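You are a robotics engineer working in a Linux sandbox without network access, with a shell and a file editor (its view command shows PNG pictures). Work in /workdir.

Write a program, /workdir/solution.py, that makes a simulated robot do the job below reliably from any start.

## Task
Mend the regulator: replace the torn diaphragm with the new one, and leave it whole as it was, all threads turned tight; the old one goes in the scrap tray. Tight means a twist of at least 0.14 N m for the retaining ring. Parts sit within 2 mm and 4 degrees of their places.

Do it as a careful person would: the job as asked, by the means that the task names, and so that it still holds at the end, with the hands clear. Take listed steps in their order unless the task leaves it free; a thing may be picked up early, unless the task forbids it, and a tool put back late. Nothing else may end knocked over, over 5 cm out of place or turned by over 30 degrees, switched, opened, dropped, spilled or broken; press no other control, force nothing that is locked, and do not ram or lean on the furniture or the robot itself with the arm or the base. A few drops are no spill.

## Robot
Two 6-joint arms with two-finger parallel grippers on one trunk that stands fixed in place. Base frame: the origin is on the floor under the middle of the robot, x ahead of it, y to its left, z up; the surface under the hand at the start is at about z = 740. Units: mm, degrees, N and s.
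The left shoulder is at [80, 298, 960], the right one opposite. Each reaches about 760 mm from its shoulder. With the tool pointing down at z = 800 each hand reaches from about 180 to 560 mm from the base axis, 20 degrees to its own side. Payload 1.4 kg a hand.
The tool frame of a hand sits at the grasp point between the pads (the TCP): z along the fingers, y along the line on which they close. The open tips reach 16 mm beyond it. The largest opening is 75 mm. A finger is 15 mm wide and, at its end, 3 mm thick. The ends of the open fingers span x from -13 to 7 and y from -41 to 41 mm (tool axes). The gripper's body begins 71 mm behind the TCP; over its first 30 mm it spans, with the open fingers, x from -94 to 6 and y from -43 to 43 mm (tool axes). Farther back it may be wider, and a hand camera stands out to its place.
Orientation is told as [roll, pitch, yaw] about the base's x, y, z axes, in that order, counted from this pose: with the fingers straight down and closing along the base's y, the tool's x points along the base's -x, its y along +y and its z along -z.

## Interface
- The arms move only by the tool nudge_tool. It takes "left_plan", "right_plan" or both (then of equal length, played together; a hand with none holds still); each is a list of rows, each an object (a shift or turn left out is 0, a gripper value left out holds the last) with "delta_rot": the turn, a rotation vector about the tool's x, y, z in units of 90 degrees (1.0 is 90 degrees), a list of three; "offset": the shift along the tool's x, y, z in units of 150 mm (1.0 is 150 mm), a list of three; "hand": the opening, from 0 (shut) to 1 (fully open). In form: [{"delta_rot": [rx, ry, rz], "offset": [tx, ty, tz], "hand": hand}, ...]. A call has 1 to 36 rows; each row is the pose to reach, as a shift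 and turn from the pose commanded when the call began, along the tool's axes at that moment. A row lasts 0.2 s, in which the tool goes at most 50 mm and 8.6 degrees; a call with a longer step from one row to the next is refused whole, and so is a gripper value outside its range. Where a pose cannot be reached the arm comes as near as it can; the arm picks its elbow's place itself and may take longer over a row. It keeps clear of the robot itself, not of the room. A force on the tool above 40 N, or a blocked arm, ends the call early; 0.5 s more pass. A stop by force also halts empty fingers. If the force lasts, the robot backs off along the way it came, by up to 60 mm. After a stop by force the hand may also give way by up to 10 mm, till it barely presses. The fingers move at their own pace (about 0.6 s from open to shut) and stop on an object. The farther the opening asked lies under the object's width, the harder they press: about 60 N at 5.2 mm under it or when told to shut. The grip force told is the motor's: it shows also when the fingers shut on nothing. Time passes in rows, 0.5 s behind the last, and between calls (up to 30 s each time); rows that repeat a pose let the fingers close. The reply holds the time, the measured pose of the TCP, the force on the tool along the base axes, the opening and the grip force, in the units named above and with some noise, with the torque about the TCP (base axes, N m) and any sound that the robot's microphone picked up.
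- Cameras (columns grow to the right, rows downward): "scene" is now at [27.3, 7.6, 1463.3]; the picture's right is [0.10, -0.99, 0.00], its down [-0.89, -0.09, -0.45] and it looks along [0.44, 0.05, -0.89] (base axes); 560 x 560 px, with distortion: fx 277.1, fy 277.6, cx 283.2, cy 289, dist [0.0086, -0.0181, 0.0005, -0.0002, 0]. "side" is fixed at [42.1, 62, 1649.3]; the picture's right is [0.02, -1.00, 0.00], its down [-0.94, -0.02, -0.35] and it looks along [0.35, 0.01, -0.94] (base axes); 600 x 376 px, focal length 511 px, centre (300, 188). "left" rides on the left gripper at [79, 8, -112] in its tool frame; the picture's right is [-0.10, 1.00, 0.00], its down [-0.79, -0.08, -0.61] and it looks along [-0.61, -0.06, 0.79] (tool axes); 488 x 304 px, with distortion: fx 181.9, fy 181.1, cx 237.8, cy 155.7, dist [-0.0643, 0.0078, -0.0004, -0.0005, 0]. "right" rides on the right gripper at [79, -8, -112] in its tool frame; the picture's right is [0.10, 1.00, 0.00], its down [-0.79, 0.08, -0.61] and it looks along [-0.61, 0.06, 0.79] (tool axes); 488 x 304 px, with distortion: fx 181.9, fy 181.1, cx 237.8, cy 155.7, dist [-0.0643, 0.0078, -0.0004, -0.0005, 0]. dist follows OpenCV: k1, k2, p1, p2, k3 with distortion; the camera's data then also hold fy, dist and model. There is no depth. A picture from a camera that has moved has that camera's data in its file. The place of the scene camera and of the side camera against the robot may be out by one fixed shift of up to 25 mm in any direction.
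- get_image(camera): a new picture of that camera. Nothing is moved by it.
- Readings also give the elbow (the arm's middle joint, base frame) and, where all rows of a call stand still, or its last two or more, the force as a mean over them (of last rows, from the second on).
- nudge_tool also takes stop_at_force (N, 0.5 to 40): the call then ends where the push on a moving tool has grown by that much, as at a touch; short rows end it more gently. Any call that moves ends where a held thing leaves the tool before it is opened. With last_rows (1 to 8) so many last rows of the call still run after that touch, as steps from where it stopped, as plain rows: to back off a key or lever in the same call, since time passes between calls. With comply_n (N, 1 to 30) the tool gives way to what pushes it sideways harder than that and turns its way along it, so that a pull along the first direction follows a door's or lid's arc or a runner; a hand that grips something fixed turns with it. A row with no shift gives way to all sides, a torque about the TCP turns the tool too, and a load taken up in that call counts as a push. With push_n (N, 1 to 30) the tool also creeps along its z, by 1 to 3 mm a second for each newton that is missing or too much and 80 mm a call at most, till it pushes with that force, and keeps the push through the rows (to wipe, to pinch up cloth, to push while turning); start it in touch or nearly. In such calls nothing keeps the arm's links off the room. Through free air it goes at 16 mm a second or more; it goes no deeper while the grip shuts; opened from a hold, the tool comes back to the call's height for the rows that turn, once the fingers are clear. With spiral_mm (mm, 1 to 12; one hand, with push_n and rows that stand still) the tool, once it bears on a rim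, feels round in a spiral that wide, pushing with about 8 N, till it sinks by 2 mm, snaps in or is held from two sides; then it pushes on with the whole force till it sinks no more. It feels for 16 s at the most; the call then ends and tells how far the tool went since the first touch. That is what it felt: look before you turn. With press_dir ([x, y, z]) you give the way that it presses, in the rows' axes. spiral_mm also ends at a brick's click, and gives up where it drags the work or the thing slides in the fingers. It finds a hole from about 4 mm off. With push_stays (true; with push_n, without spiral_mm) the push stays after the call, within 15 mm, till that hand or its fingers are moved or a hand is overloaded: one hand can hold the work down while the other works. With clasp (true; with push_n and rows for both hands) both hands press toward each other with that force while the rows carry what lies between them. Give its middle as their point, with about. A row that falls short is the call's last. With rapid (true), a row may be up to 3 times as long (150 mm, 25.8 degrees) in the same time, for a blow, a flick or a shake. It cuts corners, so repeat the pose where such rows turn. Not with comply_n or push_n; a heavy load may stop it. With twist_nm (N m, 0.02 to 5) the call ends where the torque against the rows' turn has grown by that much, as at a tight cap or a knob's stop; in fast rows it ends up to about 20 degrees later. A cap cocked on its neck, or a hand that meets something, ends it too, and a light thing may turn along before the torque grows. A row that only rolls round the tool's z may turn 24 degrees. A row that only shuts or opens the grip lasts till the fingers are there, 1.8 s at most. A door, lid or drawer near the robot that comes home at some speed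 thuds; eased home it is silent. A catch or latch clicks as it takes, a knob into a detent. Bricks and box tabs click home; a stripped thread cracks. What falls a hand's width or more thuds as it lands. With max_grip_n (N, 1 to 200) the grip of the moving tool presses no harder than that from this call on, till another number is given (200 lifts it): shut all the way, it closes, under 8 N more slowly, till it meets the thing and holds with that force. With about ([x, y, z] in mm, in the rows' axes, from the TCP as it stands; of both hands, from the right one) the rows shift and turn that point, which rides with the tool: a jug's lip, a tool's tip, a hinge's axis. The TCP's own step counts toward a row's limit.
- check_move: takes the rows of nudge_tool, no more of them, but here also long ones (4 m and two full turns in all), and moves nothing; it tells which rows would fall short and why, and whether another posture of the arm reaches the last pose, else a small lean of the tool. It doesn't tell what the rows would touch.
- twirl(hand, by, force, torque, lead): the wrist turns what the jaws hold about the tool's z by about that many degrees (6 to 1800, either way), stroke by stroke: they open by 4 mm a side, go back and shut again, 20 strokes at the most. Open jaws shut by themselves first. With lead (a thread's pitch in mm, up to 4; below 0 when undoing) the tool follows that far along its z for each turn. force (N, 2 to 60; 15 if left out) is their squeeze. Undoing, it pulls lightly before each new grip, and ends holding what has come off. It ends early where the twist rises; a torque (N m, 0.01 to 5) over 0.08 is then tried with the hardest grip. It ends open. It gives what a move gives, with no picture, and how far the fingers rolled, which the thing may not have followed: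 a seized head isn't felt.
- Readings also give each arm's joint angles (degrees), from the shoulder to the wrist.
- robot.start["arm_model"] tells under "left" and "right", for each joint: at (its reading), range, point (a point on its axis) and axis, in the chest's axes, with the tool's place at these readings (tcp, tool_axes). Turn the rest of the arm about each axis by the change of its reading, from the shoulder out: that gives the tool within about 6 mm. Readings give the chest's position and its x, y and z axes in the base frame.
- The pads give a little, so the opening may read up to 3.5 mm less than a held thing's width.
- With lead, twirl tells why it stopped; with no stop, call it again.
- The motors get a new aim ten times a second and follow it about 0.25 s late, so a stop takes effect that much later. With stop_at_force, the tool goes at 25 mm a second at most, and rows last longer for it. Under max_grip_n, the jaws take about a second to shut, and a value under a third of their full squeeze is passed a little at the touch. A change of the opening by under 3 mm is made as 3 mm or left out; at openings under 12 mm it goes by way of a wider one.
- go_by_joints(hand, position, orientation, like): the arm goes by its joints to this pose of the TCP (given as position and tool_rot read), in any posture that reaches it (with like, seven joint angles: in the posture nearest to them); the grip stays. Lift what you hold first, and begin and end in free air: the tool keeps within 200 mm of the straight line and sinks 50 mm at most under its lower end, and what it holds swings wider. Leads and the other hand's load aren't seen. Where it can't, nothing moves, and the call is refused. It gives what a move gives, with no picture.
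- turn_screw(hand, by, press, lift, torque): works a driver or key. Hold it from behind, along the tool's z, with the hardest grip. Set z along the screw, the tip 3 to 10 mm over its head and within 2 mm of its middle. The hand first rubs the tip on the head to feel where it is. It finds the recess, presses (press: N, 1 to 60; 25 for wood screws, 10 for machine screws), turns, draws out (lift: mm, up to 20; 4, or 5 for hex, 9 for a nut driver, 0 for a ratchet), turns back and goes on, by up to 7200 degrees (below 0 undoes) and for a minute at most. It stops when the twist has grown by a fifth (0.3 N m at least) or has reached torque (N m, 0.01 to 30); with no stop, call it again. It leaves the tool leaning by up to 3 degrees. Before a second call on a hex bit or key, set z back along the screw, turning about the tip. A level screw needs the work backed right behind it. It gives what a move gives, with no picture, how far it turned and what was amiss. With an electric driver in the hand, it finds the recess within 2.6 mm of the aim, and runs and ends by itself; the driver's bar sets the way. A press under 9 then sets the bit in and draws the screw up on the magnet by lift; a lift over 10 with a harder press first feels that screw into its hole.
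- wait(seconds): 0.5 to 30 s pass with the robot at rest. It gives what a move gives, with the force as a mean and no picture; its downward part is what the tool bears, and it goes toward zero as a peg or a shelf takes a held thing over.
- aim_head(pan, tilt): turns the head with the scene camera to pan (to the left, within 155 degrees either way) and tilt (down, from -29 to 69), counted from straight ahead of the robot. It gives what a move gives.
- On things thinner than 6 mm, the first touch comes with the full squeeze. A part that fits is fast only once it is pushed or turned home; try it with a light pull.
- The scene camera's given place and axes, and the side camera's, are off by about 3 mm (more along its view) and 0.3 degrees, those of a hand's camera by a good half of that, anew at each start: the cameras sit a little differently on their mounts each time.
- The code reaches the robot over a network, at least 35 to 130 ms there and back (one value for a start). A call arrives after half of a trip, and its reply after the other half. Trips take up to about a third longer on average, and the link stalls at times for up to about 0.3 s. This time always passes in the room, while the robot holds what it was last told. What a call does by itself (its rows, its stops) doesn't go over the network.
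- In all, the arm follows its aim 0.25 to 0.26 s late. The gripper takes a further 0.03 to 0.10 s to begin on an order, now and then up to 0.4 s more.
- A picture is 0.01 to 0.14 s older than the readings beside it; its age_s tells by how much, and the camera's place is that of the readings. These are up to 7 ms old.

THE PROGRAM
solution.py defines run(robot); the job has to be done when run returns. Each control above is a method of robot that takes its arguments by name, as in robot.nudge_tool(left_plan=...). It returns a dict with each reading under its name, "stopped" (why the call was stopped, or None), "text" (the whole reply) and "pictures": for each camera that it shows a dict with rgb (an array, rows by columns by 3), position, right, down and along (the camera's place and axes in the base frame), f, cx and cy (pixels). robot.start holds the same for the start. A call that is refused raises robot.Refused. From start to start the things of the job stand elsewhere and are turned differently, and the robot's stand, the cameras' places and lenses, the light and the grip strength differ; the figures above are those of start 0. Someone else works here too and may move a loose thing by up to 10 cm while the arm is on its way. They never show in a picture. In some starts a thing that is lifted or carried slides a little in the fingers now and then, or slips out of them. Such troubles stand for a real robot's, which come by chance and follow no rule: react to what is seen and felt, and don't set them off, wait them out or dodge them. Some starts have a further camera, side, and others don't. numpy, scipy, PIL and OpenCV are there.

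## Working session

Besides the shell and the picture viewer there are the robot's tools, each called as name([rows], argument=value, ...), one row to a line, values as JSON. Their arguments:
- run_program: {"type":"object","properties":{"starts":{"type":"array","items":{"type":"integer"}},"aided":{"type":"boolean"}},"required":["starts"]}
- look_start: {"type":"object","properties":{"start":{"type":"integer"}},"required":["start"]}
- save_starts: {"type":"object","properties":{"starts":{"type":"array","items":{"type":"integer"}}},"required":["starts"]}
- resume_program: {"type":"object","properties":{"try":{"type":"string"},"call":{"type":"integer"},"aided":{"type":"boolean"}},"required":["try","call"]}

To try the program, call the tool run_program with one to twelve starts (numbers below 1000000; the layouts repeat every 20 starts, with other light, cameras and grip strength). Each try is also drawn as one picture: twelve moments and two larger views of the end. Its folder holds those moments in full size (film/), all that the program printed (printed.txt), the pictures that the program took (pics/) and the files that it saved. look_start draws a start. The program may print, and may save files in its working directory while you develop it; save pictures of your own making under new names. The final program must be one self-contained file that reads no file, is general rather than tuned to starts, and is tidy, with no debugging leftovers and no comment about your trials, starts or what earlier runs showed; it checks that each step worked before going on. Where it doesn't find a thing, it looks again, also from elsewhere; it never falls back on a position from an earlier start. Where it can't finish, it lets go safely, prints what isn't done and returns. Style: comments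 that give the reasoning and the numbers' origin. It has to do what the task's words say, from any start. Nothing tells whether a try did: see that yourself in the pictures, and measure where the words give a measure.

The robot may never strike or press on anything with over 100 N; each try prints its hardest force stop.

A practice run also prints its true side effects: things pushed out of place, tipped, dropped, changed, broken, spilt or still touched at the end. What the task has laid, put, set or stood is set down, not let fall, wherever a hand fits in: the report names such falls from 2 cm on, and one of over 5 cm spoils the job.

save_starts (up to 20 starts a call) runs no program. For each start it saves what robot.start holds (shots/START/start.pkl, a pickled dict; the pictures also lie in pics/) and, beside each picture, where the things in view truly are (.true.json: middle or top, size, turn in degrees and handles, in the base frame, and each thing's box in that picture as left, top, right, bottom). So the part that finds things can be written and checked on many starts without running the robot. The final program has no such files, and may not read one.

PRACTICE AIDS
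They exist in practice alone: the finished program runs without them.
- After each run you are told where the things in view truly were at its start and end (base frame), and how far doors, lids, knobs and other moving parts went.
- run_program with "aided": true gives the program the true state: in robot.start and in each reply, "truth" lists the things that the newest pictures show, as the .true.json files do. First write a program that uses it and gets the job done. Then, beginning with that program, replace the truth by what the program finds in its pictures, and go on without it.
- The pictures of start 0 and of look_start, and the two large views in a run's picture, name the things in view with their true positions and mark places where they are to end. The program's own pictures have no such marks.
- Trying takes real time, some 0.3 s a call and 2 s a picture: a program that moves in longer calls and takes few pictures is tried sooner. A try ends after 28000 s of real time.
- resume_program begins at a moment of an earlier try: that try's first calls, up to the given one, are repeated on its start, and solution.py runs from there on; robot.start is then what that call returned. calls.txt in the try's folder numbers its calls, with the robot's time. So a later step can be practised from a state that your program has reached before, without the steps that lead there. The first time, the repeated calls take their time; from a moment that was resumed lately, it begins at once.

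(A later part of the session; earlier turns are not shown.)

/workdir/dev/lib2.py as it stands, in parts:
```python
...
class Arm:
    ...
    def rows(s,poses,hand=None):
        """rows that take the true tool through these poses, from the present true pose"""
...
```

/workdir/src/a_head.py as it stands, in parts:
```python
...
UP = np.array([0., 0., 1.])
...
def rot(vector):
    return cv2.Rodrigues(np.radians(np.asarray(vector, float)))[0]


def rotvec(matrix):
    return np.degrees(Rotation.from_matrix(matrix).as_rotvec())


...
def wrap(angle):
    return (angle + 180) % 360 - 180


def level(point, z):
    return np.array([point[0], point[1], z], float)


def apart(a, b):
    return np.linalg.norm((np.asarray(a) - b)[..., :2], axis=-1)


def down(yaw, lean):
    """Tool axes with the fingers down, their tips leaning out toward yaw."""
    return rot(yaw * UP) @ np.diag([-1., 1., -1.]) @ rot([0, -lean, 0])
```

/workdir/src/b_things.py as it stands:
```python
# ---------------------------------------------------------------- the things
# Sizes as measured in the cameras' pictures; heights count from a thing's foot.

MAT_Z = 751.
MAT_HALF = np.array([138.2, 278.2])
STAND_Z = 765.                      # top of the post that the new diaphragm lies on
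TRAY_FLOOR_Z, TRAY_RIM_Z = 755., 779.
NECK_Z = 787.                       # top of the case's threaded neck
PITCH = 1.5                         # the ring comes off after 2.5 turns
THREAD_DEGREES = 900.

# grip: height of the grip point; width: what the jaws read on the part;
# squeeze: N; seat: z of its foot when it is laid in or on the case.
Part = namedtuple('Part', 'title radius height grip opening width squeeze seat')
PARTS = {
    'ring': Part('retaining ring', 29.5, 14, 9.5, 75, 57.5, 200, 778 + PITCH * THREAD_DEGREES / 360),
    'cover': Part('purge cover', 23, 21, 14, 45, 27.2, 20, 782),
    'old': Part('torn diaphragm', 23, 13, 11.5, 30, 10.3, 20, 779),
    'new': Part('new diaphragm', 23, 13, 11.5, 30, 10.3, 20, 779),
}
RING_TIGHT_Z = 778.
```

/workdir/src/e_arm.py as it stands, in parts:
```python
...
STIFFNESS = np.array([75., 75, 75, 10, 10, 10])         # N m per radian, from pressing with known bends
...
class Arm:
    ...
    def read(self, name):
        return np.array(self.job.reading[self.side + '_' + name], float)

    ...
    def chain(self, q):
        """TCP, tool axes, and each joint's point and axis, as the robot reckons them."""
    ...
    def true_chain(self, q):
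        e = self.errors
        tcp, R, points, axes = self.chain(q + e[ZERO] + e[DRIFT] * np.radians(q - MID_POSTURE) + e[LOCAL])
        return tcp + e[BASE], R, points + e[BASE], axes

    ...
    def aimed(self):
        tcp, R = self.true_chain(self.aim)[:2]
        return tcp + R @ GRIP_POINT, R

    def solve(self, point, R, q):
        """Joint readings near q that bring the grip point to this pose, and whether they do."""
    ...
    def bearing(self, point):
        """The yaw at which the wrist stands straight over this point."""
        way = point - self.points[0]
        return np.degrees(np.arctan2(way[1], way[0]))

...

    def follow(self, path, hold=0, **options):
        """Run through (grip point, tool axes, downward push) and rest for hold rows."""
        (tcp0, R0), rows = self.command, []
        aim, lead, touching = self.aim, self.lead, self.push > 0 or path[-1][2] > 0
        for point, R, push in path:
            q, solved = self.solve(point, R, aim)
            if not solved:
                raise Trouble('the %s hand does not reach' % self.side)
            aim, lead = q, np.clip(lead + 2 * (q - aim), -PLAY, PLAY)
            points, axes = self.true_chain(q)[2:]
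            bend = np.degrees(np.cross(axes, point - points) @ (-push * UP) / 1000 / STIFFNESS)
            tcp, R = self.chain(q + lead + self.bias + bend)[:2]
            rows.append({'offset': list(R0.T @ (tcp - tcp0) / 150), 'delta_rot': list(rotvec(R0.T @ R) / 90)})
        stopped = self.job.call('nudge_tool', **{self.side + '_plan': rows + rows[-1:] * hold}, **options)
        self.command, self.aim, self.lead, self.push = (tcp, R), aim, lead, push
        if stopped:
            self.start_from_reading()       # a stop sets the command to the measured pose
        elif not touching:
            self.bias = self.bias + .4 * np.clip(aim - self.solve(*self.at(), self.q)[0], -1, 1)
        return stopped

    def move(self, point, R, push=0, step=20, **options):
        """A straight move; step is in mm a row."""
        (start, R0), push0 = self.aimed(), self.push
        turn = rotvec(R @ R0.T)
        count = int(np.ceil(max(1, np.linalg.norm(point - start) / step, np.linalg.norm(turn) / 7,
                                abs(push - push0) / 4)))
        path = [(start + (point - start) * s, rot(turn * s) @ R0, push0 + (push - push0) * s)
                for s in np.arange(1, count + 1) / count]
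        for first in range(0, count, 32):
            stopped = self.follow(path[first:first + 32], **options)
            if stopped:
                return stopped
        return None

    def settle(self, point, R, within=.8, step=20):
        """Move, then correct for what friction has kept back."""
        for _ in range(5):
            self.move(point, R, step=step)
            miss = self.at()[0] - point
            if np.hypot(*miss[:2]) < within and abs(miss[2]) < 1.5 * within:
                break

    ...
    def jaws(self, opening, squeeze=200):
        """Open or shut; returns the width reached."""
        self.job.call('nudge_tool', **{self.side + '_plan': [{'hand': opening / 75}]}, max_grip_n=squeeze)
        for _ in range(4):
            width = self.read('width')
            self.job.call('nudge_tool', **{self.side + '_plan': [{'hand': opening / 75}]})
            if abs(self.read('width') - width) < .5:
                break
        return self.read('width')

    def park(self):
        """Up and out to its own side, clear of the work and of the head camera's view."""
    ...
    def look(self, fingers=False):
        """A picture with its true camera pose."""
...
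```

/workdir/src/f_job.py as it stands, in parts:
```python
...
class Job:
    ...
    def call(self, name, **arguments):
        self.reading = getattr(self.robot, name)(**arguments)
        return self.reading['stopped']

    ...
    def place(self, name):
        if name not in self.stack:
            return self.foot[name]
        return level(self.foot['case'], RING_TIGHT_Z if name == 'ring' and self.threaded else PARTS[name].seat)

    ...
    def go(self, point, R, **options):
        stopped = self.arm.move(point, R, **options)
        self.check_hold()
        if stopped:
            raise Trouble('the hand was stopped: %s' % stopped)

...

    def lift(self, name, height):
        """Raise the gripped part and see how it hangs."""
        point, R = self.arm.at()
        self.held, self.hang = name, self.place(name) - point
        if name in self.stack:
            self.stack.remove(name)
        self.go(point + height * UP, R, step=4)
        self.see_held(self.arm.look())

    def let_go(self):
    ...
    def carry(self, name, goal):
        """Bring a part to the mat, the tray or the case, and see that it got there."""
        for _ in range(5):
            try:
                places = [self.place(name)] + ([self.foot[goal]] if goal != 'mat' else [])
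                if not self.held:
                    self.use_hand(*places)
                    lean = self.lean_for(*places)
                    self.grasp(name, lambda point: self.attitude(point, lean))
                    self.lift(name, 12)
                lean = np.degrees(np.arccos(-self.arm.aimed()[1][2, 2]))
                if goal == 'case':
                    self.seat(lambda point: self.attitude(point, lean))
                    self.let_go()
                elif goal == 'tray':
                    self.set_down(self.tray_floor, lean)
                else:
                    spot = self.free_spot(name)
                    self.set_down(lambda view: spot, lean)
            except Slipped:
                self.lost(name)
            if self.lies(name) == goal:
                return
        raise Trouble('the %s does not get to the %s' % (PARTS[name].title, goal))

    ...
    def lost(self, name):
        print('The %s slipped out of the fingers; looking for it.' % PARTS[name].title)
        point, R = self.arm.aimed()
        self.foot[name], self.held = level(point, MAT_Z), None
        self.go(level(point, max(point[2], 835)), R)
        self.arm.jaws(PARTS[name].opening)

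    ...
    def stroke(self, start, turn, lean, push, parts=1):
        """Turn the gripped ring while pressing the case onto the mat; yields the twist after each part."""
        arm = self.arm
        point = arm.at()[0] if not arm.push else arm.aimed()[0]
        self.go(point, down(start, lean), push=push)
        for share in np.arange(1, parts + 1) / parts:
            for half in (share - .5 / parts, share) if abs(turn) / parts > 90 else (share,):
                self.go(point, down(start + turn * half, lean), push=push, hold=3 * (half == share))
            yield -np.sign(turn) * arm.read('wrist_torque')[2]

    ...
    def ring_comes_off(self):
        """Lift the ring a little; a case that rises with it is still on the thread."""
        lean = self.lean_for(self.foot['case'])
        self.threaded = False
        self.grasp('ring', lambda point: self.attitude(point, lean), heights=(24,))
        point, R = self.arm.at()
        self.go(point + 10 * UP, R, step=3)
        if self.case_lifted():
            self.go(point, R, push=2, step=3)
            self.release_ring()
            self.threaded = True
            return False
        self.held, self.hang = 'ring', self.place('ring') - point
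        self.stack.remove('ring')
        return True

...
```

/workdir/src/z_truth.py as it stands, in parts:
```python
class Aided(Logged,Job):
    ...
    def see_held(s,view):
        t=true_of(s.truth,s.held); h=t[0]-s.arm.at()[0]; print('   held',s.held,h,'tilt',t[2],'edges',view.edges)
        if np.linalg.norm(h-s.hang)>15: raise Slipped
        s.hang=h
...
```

```bash
cd /workdir; cut -c1-190 runs/018_start2/printed.txt | head -150
```

```text
find the work 0.0
unscrew the retaining ring 4.2
  grasp ring     t34 #6 left [329.79  70.15 787.1 ] aim [-0.21  0.15 -0.38] yaw -128 F [ 0.2  0.  -0.5] T [ 0.02 -0.01 -0.01] w 57.5 56.7
  twist 0.04     t38 #6 left [327.71  72.05 782.52] aim [-2.08  1.91 -4.57] yaw -69 F [ 1.8 -1.1 22.7] T [ 0.04  0.15 -0.04] w 57.5 56.6
  case turned 1.0 [329.  72. 751.] true rel (60.0, (array([328.96,  71.3 , 751.  ]), 1.0, 0))
  grasp ring     t54 #8 left [328.29  71.95 786.39] aim [-0.71 -0.05 -1.08] yaw -128 F [0.5 0.3 1.3] T [ 0.01  0.07 -0.01] w 57.3 57.1
  twist -0.03    t62 #8 left [327.64  73.19 786.12] aim [-0.65  1.24 -0.28] yaw 47 F [-2.1  0.8 10.8] T [-0.12 -0.22  0.03] w 57.3 57.3
  case turned 10.0 [325.  72. 751.] true rel (-133.0, (array([325.31,  72.21, 751.  ]), 11.0, 0))
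  grasp ring     t82 #10 left [326.1   71.34 786.95] aim [ 1.1  -0.66 -0.52] yaw -129 F [ 1.   0.3 -0.3] T [-0.06 -0.01  0.04] w 57.5 56.6
  twist -0.01    t90 #10 left [325.21  71.13 786.86] aim [-0.89 -0.21 -0.09] yaw 47 F [-0.8  1.1  9.9] T [-0.15 -0.15  0.01] w 57.5 56.4
  case turned 3.0 [326.  71. 751.] true rel (41.0, (array([326.01,  71.05, 751.  ]), 14.0, 0))
  grasp ring     t108 #12 left [325.3   69.58 786.85] aim [-0.7  -1.42 -0.62] yaw -129 F [-1.   0.6  0.9] T [-0.02  0.02 -0.01] w 57.7 57.3
  twist -0.02    t116 #12 left [326.16  71.1  786.27] aim [ 0.85  1.52 -0.59] yaw 47 F [-1.1  1.1 10.7] T [-0.08 -0.23  0.02] w 57.7 56.9
  case turned 2.0 [325.  71. 751.] true rel (-144.0, (array([324.79,  70.61, 751.  ]), 16.0, 0))
  grasp ring     t133 #14 left [325.36  70.44 786.4 ] aim [ 0.36 -0.56 -1.07] yaw -129 F [ 0.1 -0.8  0.8] T [ 0.   -0.01 -0.02] w 58.0 56.2
  twist 0.02     t141 #14 left [324.15  70.68 786.06] aim [-1.21  0.24 -0.34] yaw 47 F [-0.6  0.2 10.2] T [-0.07 -0.22 -0.02] w 58.0 56.9
  case turned 2.0 [324.  72. 751.] true rel (30.0, (array([324.55,  71.16, 751.  ]), 18.0, 0))
  grasp ring     t160 #16 left [324.35  71.37 787.16] aim [ 0.35 -0.63 -0.32] yaw -129 F [-0.3  0.2 -0.1] T [0.   0.   0.01] w 58.0 57.0
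  twist 0.06     t168 #16 left [323.19  70.52 786.23] aim [-1.16 -0.85 -0.92] yaw 47 F [-0.8  1.  11. ] T [-0.07 -0.19 -0.06] w 58.0 57.1
  case turned 2.0 [323.  72. 751.] true rel (-155.0, (array([323.29,  71.69, 751.  ]), 20.0, 0))
  grasp ring     t185 #18 left [322.57  71.95 787.26] aim [-0.43 -0.05 -0.21] yaw -129 F [-0.1  0.4  1.1] T [0.04 0.03 0.01] w 57.5 57.2
  twist -0.00    t193 #18 left [321.83  73.41 786.14] aim [-0.74  1.45 -1.12] yaw 47 F [-1.3  0.7 10.4] T [-0.19 -0.15  0.  ] w 57.5 57.8
  case turned 7.0 [321.  75. 751.] true rel (12.0, (array([321.24,  73.5 , 751.  ]), 27.0, 0))
  grasp ring     t209 #20 left [319.99  74.01 790.43] aim [-1.01 -0.99 -0.79] yaw -41 F [ 0.4 -0.2 -0.7] T [-0.02 -0.01 -0.02] w 57.3 57.3
lay the ring aside 210.4
Traceback (most recent call last):
  File "solution.py", line 877, in run
    job.step=title; print(title,job.reading['time_s']); step()
                                                        ~~~~^^
  File "solution.py", line 800, in <lambda>
    ('lay the ring aside', lambda: self.carry('ring', 'mat')),
                                   ~~~~~~~~~~^^^^^^^^^^^^^^^
  File "solution.py", line 662, in carry
    places = [self.place(name)] + ([self.foot[goal]] if goal != 'mat' else [])
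              ~~~~~~~~~~^^^^^^
  File "solution.py", line 471, in place
    return self.foot[name]
           ~~~~~~~~~^^^^^^
KeyError: 'ring'
```

```bash
cd /workdir/src; python - <<'E'
s=open('f_job.py').read()
s=s.replace("""    def lift(self, name, height):
        \"\"\"Raise the gripped part and see how it hangs.\"\"\"
        point, R = self.arm.at()
        self.held, self.hang = name, self.place(name) - point
        if name in self.stack:
            self.stack.remove(name)
        self.go(point + height * UP, R, step=4)
        self.see_held(self.arm.look())
""","""    def hold(self, name, gripped_at):
        self.foot[name] = self.place(name)
        self.held, self.hang = name, self.foot[name] - gripped_at
        if name in self.stack:
            self.stack.remove(name)

    def lift(self, name):
        point, R = self.arm.at()
        self.hold(name, point)
        self.go(point + 12 * UP, R, step=4)
""")
s=s.replace("self.lift(name, 12)","self.lift(name)")
s=s.replace("""        self.held, self.hang = 'ring', self.place('ring') - point
        self.stack.remove('ring')
""","""        self.hold('ring', point)
""")
s=s.replace("""            for half in (share - .5 / parts, share) if abs(turn) / parts > 90 else (share,):
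                self.go(point, down(start + turn * half, lean), push=push, hold=3 * (half == share))
""","""            self.go(point, down(start + turn * share, lean), push=push, hold=3 * (parts > 1), turn_step=11)
""")
s=s.replace("""        point, R = self.arm.aimed()
        if apart(point, self.foot['case']) < 12:
            self.go(level(point, max(point[2], 810)), down(self.arm.bearing(point), lean))
        start =""","""        start =""")
open('f_job.py','w').write(s)
s=open('e_arm.py').read()
i=s.index("    def move(self, point"); j=s.index("    def settle(")
s=s[:i]+'''    def move(self, point, R, push=0, step=25, turn_step=16, hold=0):
        """A straight move, in rows of at most step mm and turn_step degrees."""
        (start, R0), push0 = self.aimed(), self.push
        # The yaw is taken the way round that the wrist can go: through the arm's own bearing.
        yaw0, yaw = (wrap(np.degrees(np.arctan2(-axes[0, 1], axes[1, 1])) - self.bearing(at)) + self.bearing(at)
                     for at, axes in ((start, R0), (point, R)))
        tilt = rotvec(R0.T @ rot((yaw0 - yaw) * UP) @ R)
        count = int(np.ceil(max(1, np.linalg.norm(point - start) / step, abs(push - push0) / 6,
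                                (abs(yaw - yaw0) + np.linalg.norm(tilt)) / turn_step)))
        path = [(start + (point - start) * s, rot((yaw - yaw0) * s * UP) @ R0 @ rot(tilt * s),
                 push0 + (push - push0) * s) for s in np.arange(1, count + 1) / count]
        for first in range(0, count, 32):
            stopped = self.follow(path[first:first + 32], hold)
            if stopped:
                return stopped
        return None

'''+s[j:]
s=s.replace("def follow(self, path, hold=0, **options):","def follow(self, path, hold=0):")
s=s.replace("""        stopped = self.job.call('nudge_tool', **{self.side + '_plan': rows + rows[-1:] * hold}, **options)
""","""        turns = np.diff([[0, 0, 0]] + [row['delta_rot'] for row in rows], axis=0)
        stopped = self.job.call('nudge_tool', **{self.side + '_plan': rows + rows[-1:] * hold},
                                rapid=bool(np.linalg.norm(turns, axis=1).max() > 8 / 90))
""")
s=s.replace("""        self.job.call('nudge_tool', **{self.side + '_plan': [{'hand': opening / 75}]}, max_grip_n=squeeze)
        for _ in range(4):
            width = self.read('width')
            self.job.call('nudge_tool', **{self.side + '_plan': [{'hand': opening / 75}]})
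            if abs(self.read('width') - width) < .5:
                break
""","""        for _ in range(4):
            width = self.read('width')
            if abs(width - opening) < 1.5:
                break
            self.job.call('nudge_tool', **{self.side + '_plan': [{'hand': opening / 75}]}, max_grip_n=squeeze)
            if abs(self.read('width') - width) < .5 or self.read('grasp_force') > .8 * min(squeeze, 50):
                break
""")
open('e_arm.py','w').write(s)
E
cat a_head.py b_things.py c_view.py e_arm.py f_job.py z_aid.py z_truth.py > ../solution.py
```

```text
(no output)
```

run_program(starts=[2,18], aided=true)

```text
start 2: the program ran to its end; ended at 407 s after 384 calls; force stops 0; side effects: none; picture: runs/019_start2/film.png
truly, at the start (base frame, mm): new diaphragm middle [275.0, 205.0, 771.0], turned 90.0 degrees; purge cover middle [330.0, 70.0, 792.0], turned -90.0 degrees; retaining ring middle [330.0, 70.0, 785.0], turned -90.0 degrees; scrap top [360.0, -125.0, 755.0], turned -90.0 degrees; regulator case middle [313.0, 68.0, 769.0], turned -90.0 degrees; regulator job board middle [305.0, 70.0, 752.0], turned -90.0 degrees; scrap tray middle [360.0, -125.0, 765.0], turned -90.0 degrees; regulator leaflet middle [606.0, 88.0, 873.0], turned -96.0 degrees; blue hose middle [452.0, -355.0, 744.0]
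truly, at the end (base frame, mm): new diaphragm middle [317.0, 91.0, 785.0], turned 85.0 degrees; purge cover middle [317.0, 91.0, 792.0], turned -88.0 degrees; retaining ring middle [317.0, 90.0, 785.0], turned 114.0 degrees; torn diaphragm middle [354.0, -127.0, 761.0], turned -100.0 degrees; scrap top [360.0, -125.0, 755.0], turned -90.0 degrees; blue hose middle [452.0, -355.0, 744.0]; red hose middle [452.0, -473.0, 744.0]; scrap tray middle [360.0, -125.0, 765.0], turned -90.0 degrees; blue hose plug middle [558.0, -387.0, 747.0], turned -90.0 degrees; blue hose plug middle [558.0, -323.0, 747.0], turned -90.0 degrees; red hose plug middle [558.0, -441.0, 747.0], turned -90.0 degrees; regulator case middle [300.0, 88.0, 769.0], turned -90.0 degrees; red hose plug middle [558.0, -505.0, 747.0], turned -90.0 degrees; regulator job board middle [305.0, 70.0, 752.0], turned -90.0 degrees; green hose plug middle [558.0, -559.0, 747.0], turned -90.0 degrees; regulator leaflet middle [606.0, 88.0, 873.0], turned -96.0 degrees
 aim [ 0.69  0.44 -1.65] yaw 48 F [-0.9 -0.7 -1.1] T [ 0.   -0.01  0.  ] w 58.0 57.4
  twist 0.05     t343 #58 left [324.15  79.04 784.26] aim [-0.54  0.6  -1.57] yaw -129 F [-2.6  1.   7.1] T [-0.02 -0.22  0.05] w 58.0 56.7
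  case turned -2.0 [325.  79. 751.] true rel (50.0, (array([325.92,  78.59, 751.  ]), 2.0, 0))
  grasp ring     t354 #60 left [325.35  78.58 786.95] aim [ 0.36 -0.42 -0.52] yaw 48 F [-1.  -0.1  1.2] T [-0.03  0.02 -0.03] w 57.7 56.8
  twist 0.04     t359 #60 left [324.56  78.37 785.44] aim [-0.8  -0.21 -1.51] yaw -91 F [-2.3  0.5  9. ] T [ 0.02 -0.28  0.04] w 57.7 56.9
  case turned -3.0 [324.  80. 751.] true rel (-86.0, (array([324.03,  79.7 , 751.  ]), -1.0, 0))
  grasp ring     t370 #62 left [324.13  81.41 786.38] aim [ 0.13  1.41 -1.09] yaw 48 F [ 0.  -0.5  0.9] T [-0.02  0.    0.  ] w 58.0 57.3
  twist 0.01     t373 #62 left [320.8   83.9  782.24] aim [-3.33  2.49 -4.14] yaw 38 F [ 1.8 -1.1 23.7] T [0.32 0.16 0.01] w 58.0 56.8
  twist -0.01    t374 #62 left [321.21  83.89 782.13] aim [-2.92  2.47 -4.26] yaw 27 F [ 1.2 -0.6 23.7] T [ 0.2   0.   -0.01] w 58.0 56.7
  twist 0.04     t376 #62 left [320.69  83.06 781.99] aim [-3.43  1.64 -4.39] yaw 16 F [ 1.7 -1.1 23.4] T [0.29 0.13 0.04] w 58.0 57.0
  twist 0.05     t377 #62 left [320.95  82.94 781.89] aim [-3.18  1.52 -4.49] yaw 5 F [ 1.9 -2.2 24. ] T [0.32 0.11 0.05] w 58.0 56.6
  twist 0.09     t379 #62 left [321.19  82.77 781.79] aim [-2.94  1.36 -4.59] yaw -6 F [ 1.  -1.8 23.6] T [ 0.19 -0.03  0.09] w 58.0 57.1
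  twist 0.09     t381 #62 left [321.07  82.64 781.67] aim [-3.05  1.23 -4.71] yaw -17 F [ 0.5 -2.5 23.4] T [ 0.38 -0.07  0.09] w 58.0 57.0
  twist 0.14     t382 #62 left [320.17  83.03 782.01] aim [-3.95  1.62 -4.38] yaw -27 F [ 0.6 -1.5 23.5] T [ 0.17 -0.11  0.14] w 58.0 57.1
  twist 0.23     t384 #62 left [320.33  83.15 782.64] aim [-3.8   1.74 -3.74] yaw -38 F [-1.  -1.7 23.3] T [-0.03 -0.14  0.23] w 58.0 57.3
  twist 0.21     t385 #62 left [319.06  84.26 782.59] aim [-5.07  2.85 -3.79] yaw -49 F [-0.7 -0.2 23.5] T [ 0.03 -0.15  0.21] w 58.0 57.2
   MOVED case [324.  80. 751.] (array([317.,  88., 751.]), -29.0, 0)
  case turned -28.0 [317.  88. 751.] true rel (-157.0, (array([316.84,  87.51, 751.  ]), -29.0, 0))
set the regulator straight 389.7
  grasp ring     t397 #64 left [317.2   88.31 786.33] aim [ 0.2   0.31 -1.14] yaw -54 F [-0.4  0.6 -0.2] T [ 0.04 -0.02 -0.01] w 57.7 56.2
  case turned 29.0 [317.  90. 751.] true rel (-156.0, (array([317.,  90., 751.]), 0.0, 0))

start 18: the program ran to its end; ended at 405 s after 367 calls; force stops 0; side effects: none; picture: runs/019_start18/film.png
truly, at the start (base frame, mm): new diaphragm middle [425.0, 55.0, 771.0], turned 90.0 degrees; purge cover middle [480.0, -80.0, 792.0], turned -90.0 degrees; retaining ring middle [480.0, -80.0, 785.0], turned -90.0 degrees; scrap top [510.0, -275.0, 755.0], turned -90.0 degrees; scrap tray middle [510.0, -275.0, 765.0], turned -90.0 degrees; regulator case middle [463.0, -82.0, 769.0], turned -90.0 degrees; regulator job board middle [455.0, -80.0, 752.0], turned -90.0 degrees
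truly, at the end (base frame, mm): new diaphragm middle [477.0, -86.0, 785.0], turned 64.0 degrees; purge cover middle [477.0, -85.0, 792.0], turned -86.0 degrees; retaining ring middle [477.0, -85.0, 785.0], turned 122.0 degrees; torn diaphragm middle [509.0, -274.0, 761.0], turned -104.0 degrees; scrap top [510.0, -275.0, 755.0], turned -90.0 degrees; scrap tray middle [510.0, -275.0, 765.0], turned -90.0 degrees; regulator case middle [460.0, -88.0, 769.0], turned -89.0 degrees; regulator job board middle [455.0, -80.0, 752.0], turned -90.0 degrees; blue hose middle [603.0, -505.0, 744.0]; red hose middle [602.0, -623.0, 744.0]
0 F [ 1.5  0.4 11.8] T [-0.11  0.01  0.07] w 57.8 51.4
  case turned 0.0 [482. -80. 751.] true rel (-137.0, (array([482.76, -80.53, 751.  ]), 5.0, 0))
  grasp ring     t339 #53 right [482.32 -78.82 786.3 ] aim [ 0.32  1.18 -1.17] yaw 116 F [-0.4 -0.5  0.9] T [0.02 0.03 0.  ] w 58.0 51.6
  twist 0.04     t344 #53 right [482.04 -82.89 784.11] aim [-0.29 -4.06 -2.19] yaw -61 F [-4.1 -2.4  8.8] T [ 0.13 -0.22  0.04] w 58.0 52.4
  case turned -2.0 [482. -80. 751.] true rel (49.0, (array([481.87, -81.11, 751.  ]), 3.0, 0))
  grasp ring     t355 #55 right [481.6  -79.62 786.74] aim [-0.4   0.38 -0.73] yaw 116 F [0.8 0.2 1.1] T [-0.02  0.05  0.02] w 58.0 52.1
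  twist 0.09     t359 #55 right [482.19 -81.76 785.15] aim [ 0.58 -2.14 -1.59] yaw -15 F [-2.3 -2.2 10.3] T [ 0.21 -0.05  0.09] w 58.0 51.9
  case turned -1.0 [481. -80. 751.] true rel (-81.0, (array([481.92, -81.41, 751.  ]), 2.0, 0))
  grasp ring     t371 #57 right [480.81 -79.74 784.74] aim [-0.19  0.26 -2.73] yaw 116 F [-0.1  0.9  0.1] T [ 0.01  0.02 -0.01] w 57.5 52.0
  twist 0.01     t374 #57 right [477.01 -80.88 779.87] aim [-3.8  -1.15 -4.87] yaw 105 F [ 0.3 -0.4 26.2] T [ 0.17 -0.18  0.01] w 57.4 52.2
  twist 0.01     t376 #57 right [477.25 -80.88 779.69] aim [-3.56 -1.14 -5.05] yaw 94 F [ 1.2  0.5 26.1] T [0.02 0.05 0.01] w 57.4 51.6
  twist 0.05     t377 #57 right [477.82 -81.57 779.61] aim [-3.   -1.84 -5.13] yaw 83 F [ 1.6  0.9 24.9] T [0.02 0.2  0.05] w 57.4 51.8
  twist 0.06     t379 #57 right [478.37 -81.71 779.53] aim [-2.44 -1.97 -5.21] yaw 72 F [ 0.9  0.5 27.5] T [0.05 0.18 0.06] w 57.4 51.7
  twist 0.08     t380 #57 right [478.62 -81.51 779.73] aim [-2.2  -1.77 -5.01] yaw 61 F [ 1.6  0.8 24.9] T [0.06 0.12 0.08] w 57.4 51.4
  twist 0.15     t382 #57 right [479.15 -81.88 779.47] aim [-1.67 -2.15 -5.27] yaw 50 F [ 0.5 -0.1 25.7] T [0.05 0.   0.15] w 57.4 51.2
  twist 0.41     t384 #57 right [478.54 -81.54 779.29] aim [-2.27 -1.8  -5.45] yaw 41 F [ 2.2  1.2 25.5] T [ 0.12 -0.03  0.41] w 57.3 51.1
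  twist 0.25     t385 #57 right [477.53 -84.34 779.11] aim [-3.28 -4.6  -5.63] yaw 30 F [ 1.   0.6 26.5] T [ 0.04 -0.06  0.25] w 57.3 51.4
  case turned -19.0 [478. -82. 751.] true rel (-149.0, (array([477.84, -83.06, 751.  ]), -17.0, 0))
set the regulator straight 389.6
  grasp ring     t395 #59 right [478.34 -82.34 785.64] aim [ 0.34 -0.34 -1.83] yaw 19 F [0.7 0.8 0.2] T [-0.07  0.    0.02] w 57.8 51.8
  case turned 18.0 [477. -85. 751.] true rel (-149.0, (array([476.96, -85.7 , 751.  ]), 1.0, 0))
```

```bash
cd /workdir; cut -c1-170 runs/019_start2/printed.txt | head -150
```

```text
find the work 0.0
unscrew the retaining ring 4.1
  grasp ring     t22 #6 left [329.98  69.38 785.69] aim [ 0.   -0.63 -1.8 ] yaw -128 F [0.1 0.2 0.3] T [0.01 0.03 0.01] w 57.5 57.3
  twist 0.06     t26 #6 left [328.91  71.78 781.23] aim [-1.07  2.4  -4.46] yaw -68 F [ 1.2 -1.4 26.8] T [ 0.07  0.19 -0.06] w 57.5 56.9
  case turned 1.0 [330.  71. 751.] true rel (59.0, (array([329.96,  70.3 , 751.  ]), 1.0, 0))
  grasp ring     t37 #8 left [329.68  71.11 787.09] aim [-0.32  0.11 -0.38] yaw -128 F [0.3 0.8 0.3] T [ 0.01  0.04 -0.02] w 57.3 57.2
  twist 0.02     t42 #8 left [328.77  71.66 786.65] aim [-0.9   0.56 -0.44] yaw 48 F [-2.5  2.2  8.7] T [-0.17 -0.21 -0.02] w 57.3 57.4
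  case turned 5.0 [329.  71. 751.] true rel (-128.0, (array([328.7 ,  70.77, 751.  ]), 6.0, 0))
  grasp ring     t53 #10 left [329.72  71.06 786.26] aim [ 0.72  0.06 -1.21] yaw -128 F [ 0.5  0.1 -0.1] T [0. 0. 0.] w 57.7 56.8
  twist 0.08     t58 #10 left [329.52  71.29 786.41] aim [-0.2   0.22  0.15] yaw 47 F [-0.2  0.1 10.3] T [-0.06 -0.2  -0.08] w 57.7 56.8
  case turned 3.0 [329.  73. 751.] true rel (45.0, (array([328.48,  72.63, 751.  ]), 9.0, 0))
  grasp ring     t71 #12 left [329.94  72.08 786.73] aim [ 0.94 -0.92 -0.75] yaw -128 F [ 0.8  0.1 -0.2] T [-0.01 -0.01 -0.01] w 58.0 56.9
  twist 0.06     t76 #12 left [329.32  71.62 785.92] aim [-0.62 -0.46 -0.81] yaw 48 F [-1.1  0.9 13. ] T [-0.12 -0.22 -0.06] w 58.0 57.0
  case turned 1.0 [329.  72. 751.] true rel (-139.0, (array([328.39,  71.92, 751.  ]), 10.0, 0))
  grasp ring     t87 #14 left [329.73  71.7  786.44] aim [ 0.73 -0.3  -1.03] yaw -128 F [-1.1  1.3  0.5] T [-0.01  0.02  0.03] w 58.0 57.0
  twist 0.03     t92 #14 left [328.4   71.23 786.  ] aim [-1.34 -0.48 -0.44] yaw 48 F [-0.7  0.6 10.6] T [-0.16 -0.19 -0.03] w 58.0 56.7
  case turned 1.0 [328.  72. 751.] true rel (36.0, (array([328.31,  72.21, 751.  ]), 11.0, 0))
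  grasp ring     t103 #16 left [328.79  71.27 786.89] aim [ 0.79 -0.73 -0.58] yaw -129 F [0.3 0.2 0.2] T [ 0.05  0.04 -0.03] w 57.7 57.0
  twist 0.05     t108 #16 left [327.04  71.26 786.28] aim [-1.76 -0.02 -0.62] yaw 48 F [-0.8  0.2  8.3] T [-0.15 -0.11 -0.05] w 57.7 56.8
  case turned 1.0 [327.  72. 751.] true rel (-148.0, (array([327.21,  71.49, 751.  ]), 12.0, 0))
  grasp ring     t118 #18 left [327.69  71.93 786.53] aim [ 0.69 -0.07 -0.95] yaw -129 F [-0.5 -0.1  1.2] T [0.02 0.02 0.01] w 57.5 56.4
  twist 0.07     t123 #18 left [326.38  71.73 785.09] aim [-1.32 -0.2  -1.43] yaw 47 F [ 0.   0.3 10.1] T [-0.06 -0.2  -0.07] w 57.5 56.8
  case turned 2.0 [327.  73. 751.] true rel (25.0, (array([327.01,  73.05, 751.  ]), 14.0, 0))
  grasp ring     t133 #20 left [326.31  72.57 790.22] aim [-0.69 -0.43 -1.  ] yaw -40 F [0.  0.8 1.4] T [0.03 0.01 0.02] w 57.3 56.6
lay the ring aside 134.5
   held ring [-0.28 -2.98 -8.81] tilt 0 edges 92
  let go ring    t140 #22 left [387.06 166.6  758.12] aim [-5.    1.81 -1.7 ] yaw -23 F [-0.3  0.1  4.7] T [ 0.02 -0.09  0.  ] w 57.3 57.1
  lies ring mat (array([393., 162., 751.]), 56.0, 0)
lift the purge cover out 144.4
  grasp cover    t155 #25 left [326.02  73.61 794.98] aim [-0.98  0.61 -1.  ] yaw -40 F [-0.6 -0.6  0. ] T [ 0.04 -0.01 -0.01] w 27.1 16.9
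   held cover [  1.32  -1.06 -13.  ] tilt 0 edges 53
  let go cover   t162 #26 left [392.63  -0.4  763.31] aim [-2.84  1.72 -0.69] yaw -42 F [-1.8  1.5  3.4] T [ 0.01 -0.08  0.03] w 27.1 16.9
  lies cover mat (array([394.,  -1., 751.]), 12.0, 0)
put the torn diaphragm in the scrap tray 165.7
  grasp old      t190 #33 right [329.24  73.69 790.4 ] aim [ 2.24  0.69 -0.08] yaw 54 F [-2.2 -1.   1.3] T [ 0.    0.03 -0.02] w 10.1 16.1
   held old [ -2.94  -1.26 -10.81] tilt 0 edges 134
  let go old     t197 #34 right [ 358.44 -125.58  764.72] aim [-4.48 -1.83 -1.08] yaw 30 F [-2.3 -1.1  4.4] T [ 0.1  -0.13  0.02] w 9.9 31.2
  lies old tray (array([ 354., -127.,  755.]), -10.0, 0)
put the new diaphragm in 200.8
  grasp new      t214 #37 left [274.98 205.86 776.08] aim [-0.02  0.86 -0.39] yaw -49 F [-0.6 -0.2  1.6] T [0.02 0.   0.04] w 9.9 21.3
   held new [  0.41  -0.02 -12.58] tilt 0 edges 133
   held new [  0.65   0.3  -12.99] tilt 1 edges 129
  let go new     t224 #39 left [325.66  73.67 791.07] aim [-0.7   0.92 -0.92] yaw -40 F [1.5 0.9 1.2] T [ 0.04 -0.03  0.03] w 9.9 21.4
  lies new case (array([327.,  73., 779.]), -171.0, 0)
put the purge cover back 228.2
   MOVED cover [394.  -1. 751.] (array([337., -19., 751.]), 6.0, 0)
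  grasp cover    t241 #43 left [336.37 -18.72 762.55] aim [-0.63  0.28 -2.42] yaw -49 F [0.6 0.  0.8] T [ 0.02  0.   -0.03] w 27.1 16.9
   held cover [  0.75  -0.4  -11.33] tilt 0 edges 141
   held cover [  0.05  -0.48 -11.49] tilt 0 edges 137
  let go cover   t250 #45 left [325.45  73.64 792.99] aim [-1.49  0.15 -0.5 ] yaw -40 F [0.6 0.  1.2] T [-0.01  0.04 -0.01] w 27.1 16.3
  lies cover case (array([327.,  74., 782.]), 15.0, 0)
set the ring on the neck 254.4
  grasp ring     t264 #48 left [393.39 163.   759.83] aim [ 0.39  1.   -0.64] yaw -23 F [-0.5 -0.6 -0.1] T [-0.01  0.    0.02] w 57.3 56.8
   held ring [ 0.5   0.74 -9.06] tilt 0 edges 144
   held ring [-0.69  0.38 -9.01] tilt 0 edges 149
  let go ring    t274 #50 left [327.07  74.51 790.04] aim [-0.6   0.88 -0.71] yaw -40 F [-0.2 -0.7  3.6] T [ 0.05 -0.04  0.01] w 57.3 56.9
  lies ring case (array([327.,  74., 782.]), 39.0, 0)
turn the ring tight 278.4
  grasp ring     t286 #52 left [326.94  74.79 786.75] aim [-0.06  0.79 -0.72] yaw 48 F [-0.7  0.4  1.7] T [ 0.04  0.05 -0.02] w 57.5 57.1
  twist 0.04     t291 #52 left [324.78  73.29 784.84] aim [-2.16 -1.5  -1.91] yaw -128 F [-1.   0.2  7.6] T [-0.12 -0.24  0.04] w 57.5 56.3
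  case turned -3.0 [326.  74. 751.] true rel (-150.0, (array([326.21,  73.49, 751.  ]), 12.0, 0))
  grasp ring     t303 #54 left [326.48  74.57 786.51] aim [ 0.48  0.57 -0.96] yaw 48 F [ 0.2 -0.3  0.9] T [-0.04  0.   -0.04] w 57.7 57.2
  twist 0.02     t308 #54 left [324.6   73.91 784.72] aim [-1.88 -0.66 -1.8 ] yaw -129 F [-2.7  1.3  8.6] T [-0.12 -0.23  0.02] w 57.7 57.4
  case turned -3.0 [326.  76. 751.] true rel (36.0, (array([325.48,  75.63, 751.  ]), 9.0, 0))
  grasp ring     t321 #56 left [325.7   76.72 786.62] aim [-0.3   0.72 -0.85] yaw 48 F [ 0.  -0.1 -0.4] T [-0.04 -0.01 -0.04] w 58.0 56.6
  twist 0.08     t326 #56 left [322.78  75.49 785.03] aim [-2.93 -1.23 -1.59] yaw -128 F [-2.   0.7  7.5] T [-0.09 -0.23  0.08] w 58.0 57.3
  case turned -5.0 [324.  78. 751.] true rel (-135.0, (array([323.82,  78.18, 751.  ]), 4.0, 0))
  grasp ring     t338 #58 left [324.69  78.44 785.83] aim [ 0.69  0.44 -1.65] yaw 48 F [-0.9 -0.7 -1.1] T [ 0.   -0.01  0.  ] w 58.0 57.4
  twist 0.05     t343 #58 left [324.15  79.04 784.26] aim [-0.54  0.6  -1.57] yaw -129 F [-2.6  1.   7.1] T [-0.02 -0.22  0.05] w 58.0 56.7
  case turned -2.0 [325.  79. 751.] true rel (50.0, (array([325.92,  78.59, 751.  ]), 2.0, 0))
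  grasp ring     t354 #60 left [325.35  78.58 786.95] aim [ 0.36 -0.42 -0.52] yaw 48 F [-1.  -0.1  1.2] T [-0.03  0.02 -0.03] w 57.7 56.8
  twist 0.04     t359 #60 left [324.56  78.37 785.44] aim [-0.8  -0.21 -1.51] yaw -91 F [-2.3  0.5  9. ] T [ 0.02 -0.28  0.04] w 57.7 56.9
  case turned -3.0 [324.  80. 751.] true rel (-86.0, (array([324.03,  79.7 , 751.  ]), -1.0, 0))
  grasp ring     t370 #62 left [324.13  81.41 786.38] aim [ 0.13  1.41 -1.09] yaw 48 F [ 0.  -0.5  0.9] T [-0.02  0.    0.  ] w 58.0 57.3
  twist 0.01     t373 #62 left [320.8   83.9  782.24] aim [-3.33  2.49 -4.14] yaw 38 F [ 1.8 -1.1 23.7] T [0.32 0.16 0.01] w 58.0 56.8
  twist -0.01    t374 #62 left [321.21  83.89 782.13] aim [-2.92  2.47 -4.26] yaw 27 F [ 1.2 -0.6 23.7] T [ 0.2   0.   -0.01] w 58.0 56.7
  twist 0.04     t376 #62 left [320.69  83.06 781.99] aim [-3.43  1.64 -4.39] yaw 16 F [ 1.7 -1.1 23.4] T [0.29 0.13 0.04] w 58.0 57.0
  twist 0.05     t377 #62 left [320.95  82.94 781.89] aim [-3.18  1.52 -4.49] yaw 5 F [ 1.9 -2.2 24. ] T [0.32 0.11 0.05] w 58.0 56.6
  twist 0.09     t379 #62 left [321.19  82.77 781.79] aim [-2.94  1.36 -4.59] yaw -6 F [ 1.  -1.8 23.6] T [ 0.19 -0.03  0.09] w 58.0 57.1
  twist 0.09     t381 #62 left [321.07  82.64 781.67] aim [-3.05  1.23 -4.71] yaw -17 F [ 0.5 -2.5 23.4] T [ 0.38 -0.07  0.09] w 58.0 57.0
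  twist 0.14     t382 #62 left [320.17  83.03 782.01] aim [-3.95  1.62 -4.38] yaw -27 F [ 0.6 -1.5 23.5] T [ 0.17 -0.11  0.14] w 58.0 57.1
  twist 0.23     t384 #62 left [320.33  83.15 782.64] aim [-3.8   1.74 -3.74] yaw -38 F [-1.  -1.7 23.3] T [-0.03 -0.14  0.23] w 58.0 57.3
  twist 0.21     t385 #62 left [319.06  84.26 782.59] aim [-5.07  2.85 -3.79] yaw -49 F [-0.7 -0.2 23.5] T [ 0.03 -0.15  0.21] w 58.0 57.2
   MOVED case [324.  80. 751.] (array([317.,  88., 751.]), -29.0, 0)
  case turned -28.0 [317.  88. 751.] true rel (-157.0, (array([316.84,  87.51, 751.  ]), -29.0, 0))
set the regulator straight 389.7
  grasp ring     t397 #64 left [317.2   88.31 786.33] aim [ 0.2   0.31 -1.14] yaw -54 F [-0.4  0.6 -0.2] T [ 0.04 -0.02 -0.01] w 57.7 56.2
  case turned 29.0 [317.  90. 751.] true rel (-156.0, (array([317.,  90., 751.]), 0.0, 0))
```

```bash
cd /workdir/src; python - <<'E'
s=open('e_arm.py').read()
s=s.replace("""            points, axes = self.true_chain(q)[2:]
            bend = np.degrees(np.cross(axes, point - points) @ (-push * UP) / 1000 / STIFFNESS)
            tcp, R = self.chain(q + lead + self.bias + bend)[:2]
""","""            points, axes = self.true_chain(q)[2:]
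            J = np.r_[np.cross(axes, point - points).T, axes.T]
            # The first newtons come from aiming straight down, 2 mm each, as there may be no touch
            # yet.  The rest come from the joint bends that give a force with no sideways part.
            light = min(push, 3)
            bend = np.linalg.solve(J, [0, 0, -2 * light, 0, 0, 0]) - J[2] * (push - light) / 1000 / STIFFNESS
            tcp, R = self.chain(q + lead + self.bias + np.degrees(bend))[:2]
""")
open('e_arm.py','w').write(s)
E
cat a_head.py b_things.py c_view.py e_arm.py f_job.py z_aid.py z_truth.py > ../solution.py
```

```text
(no output)
```

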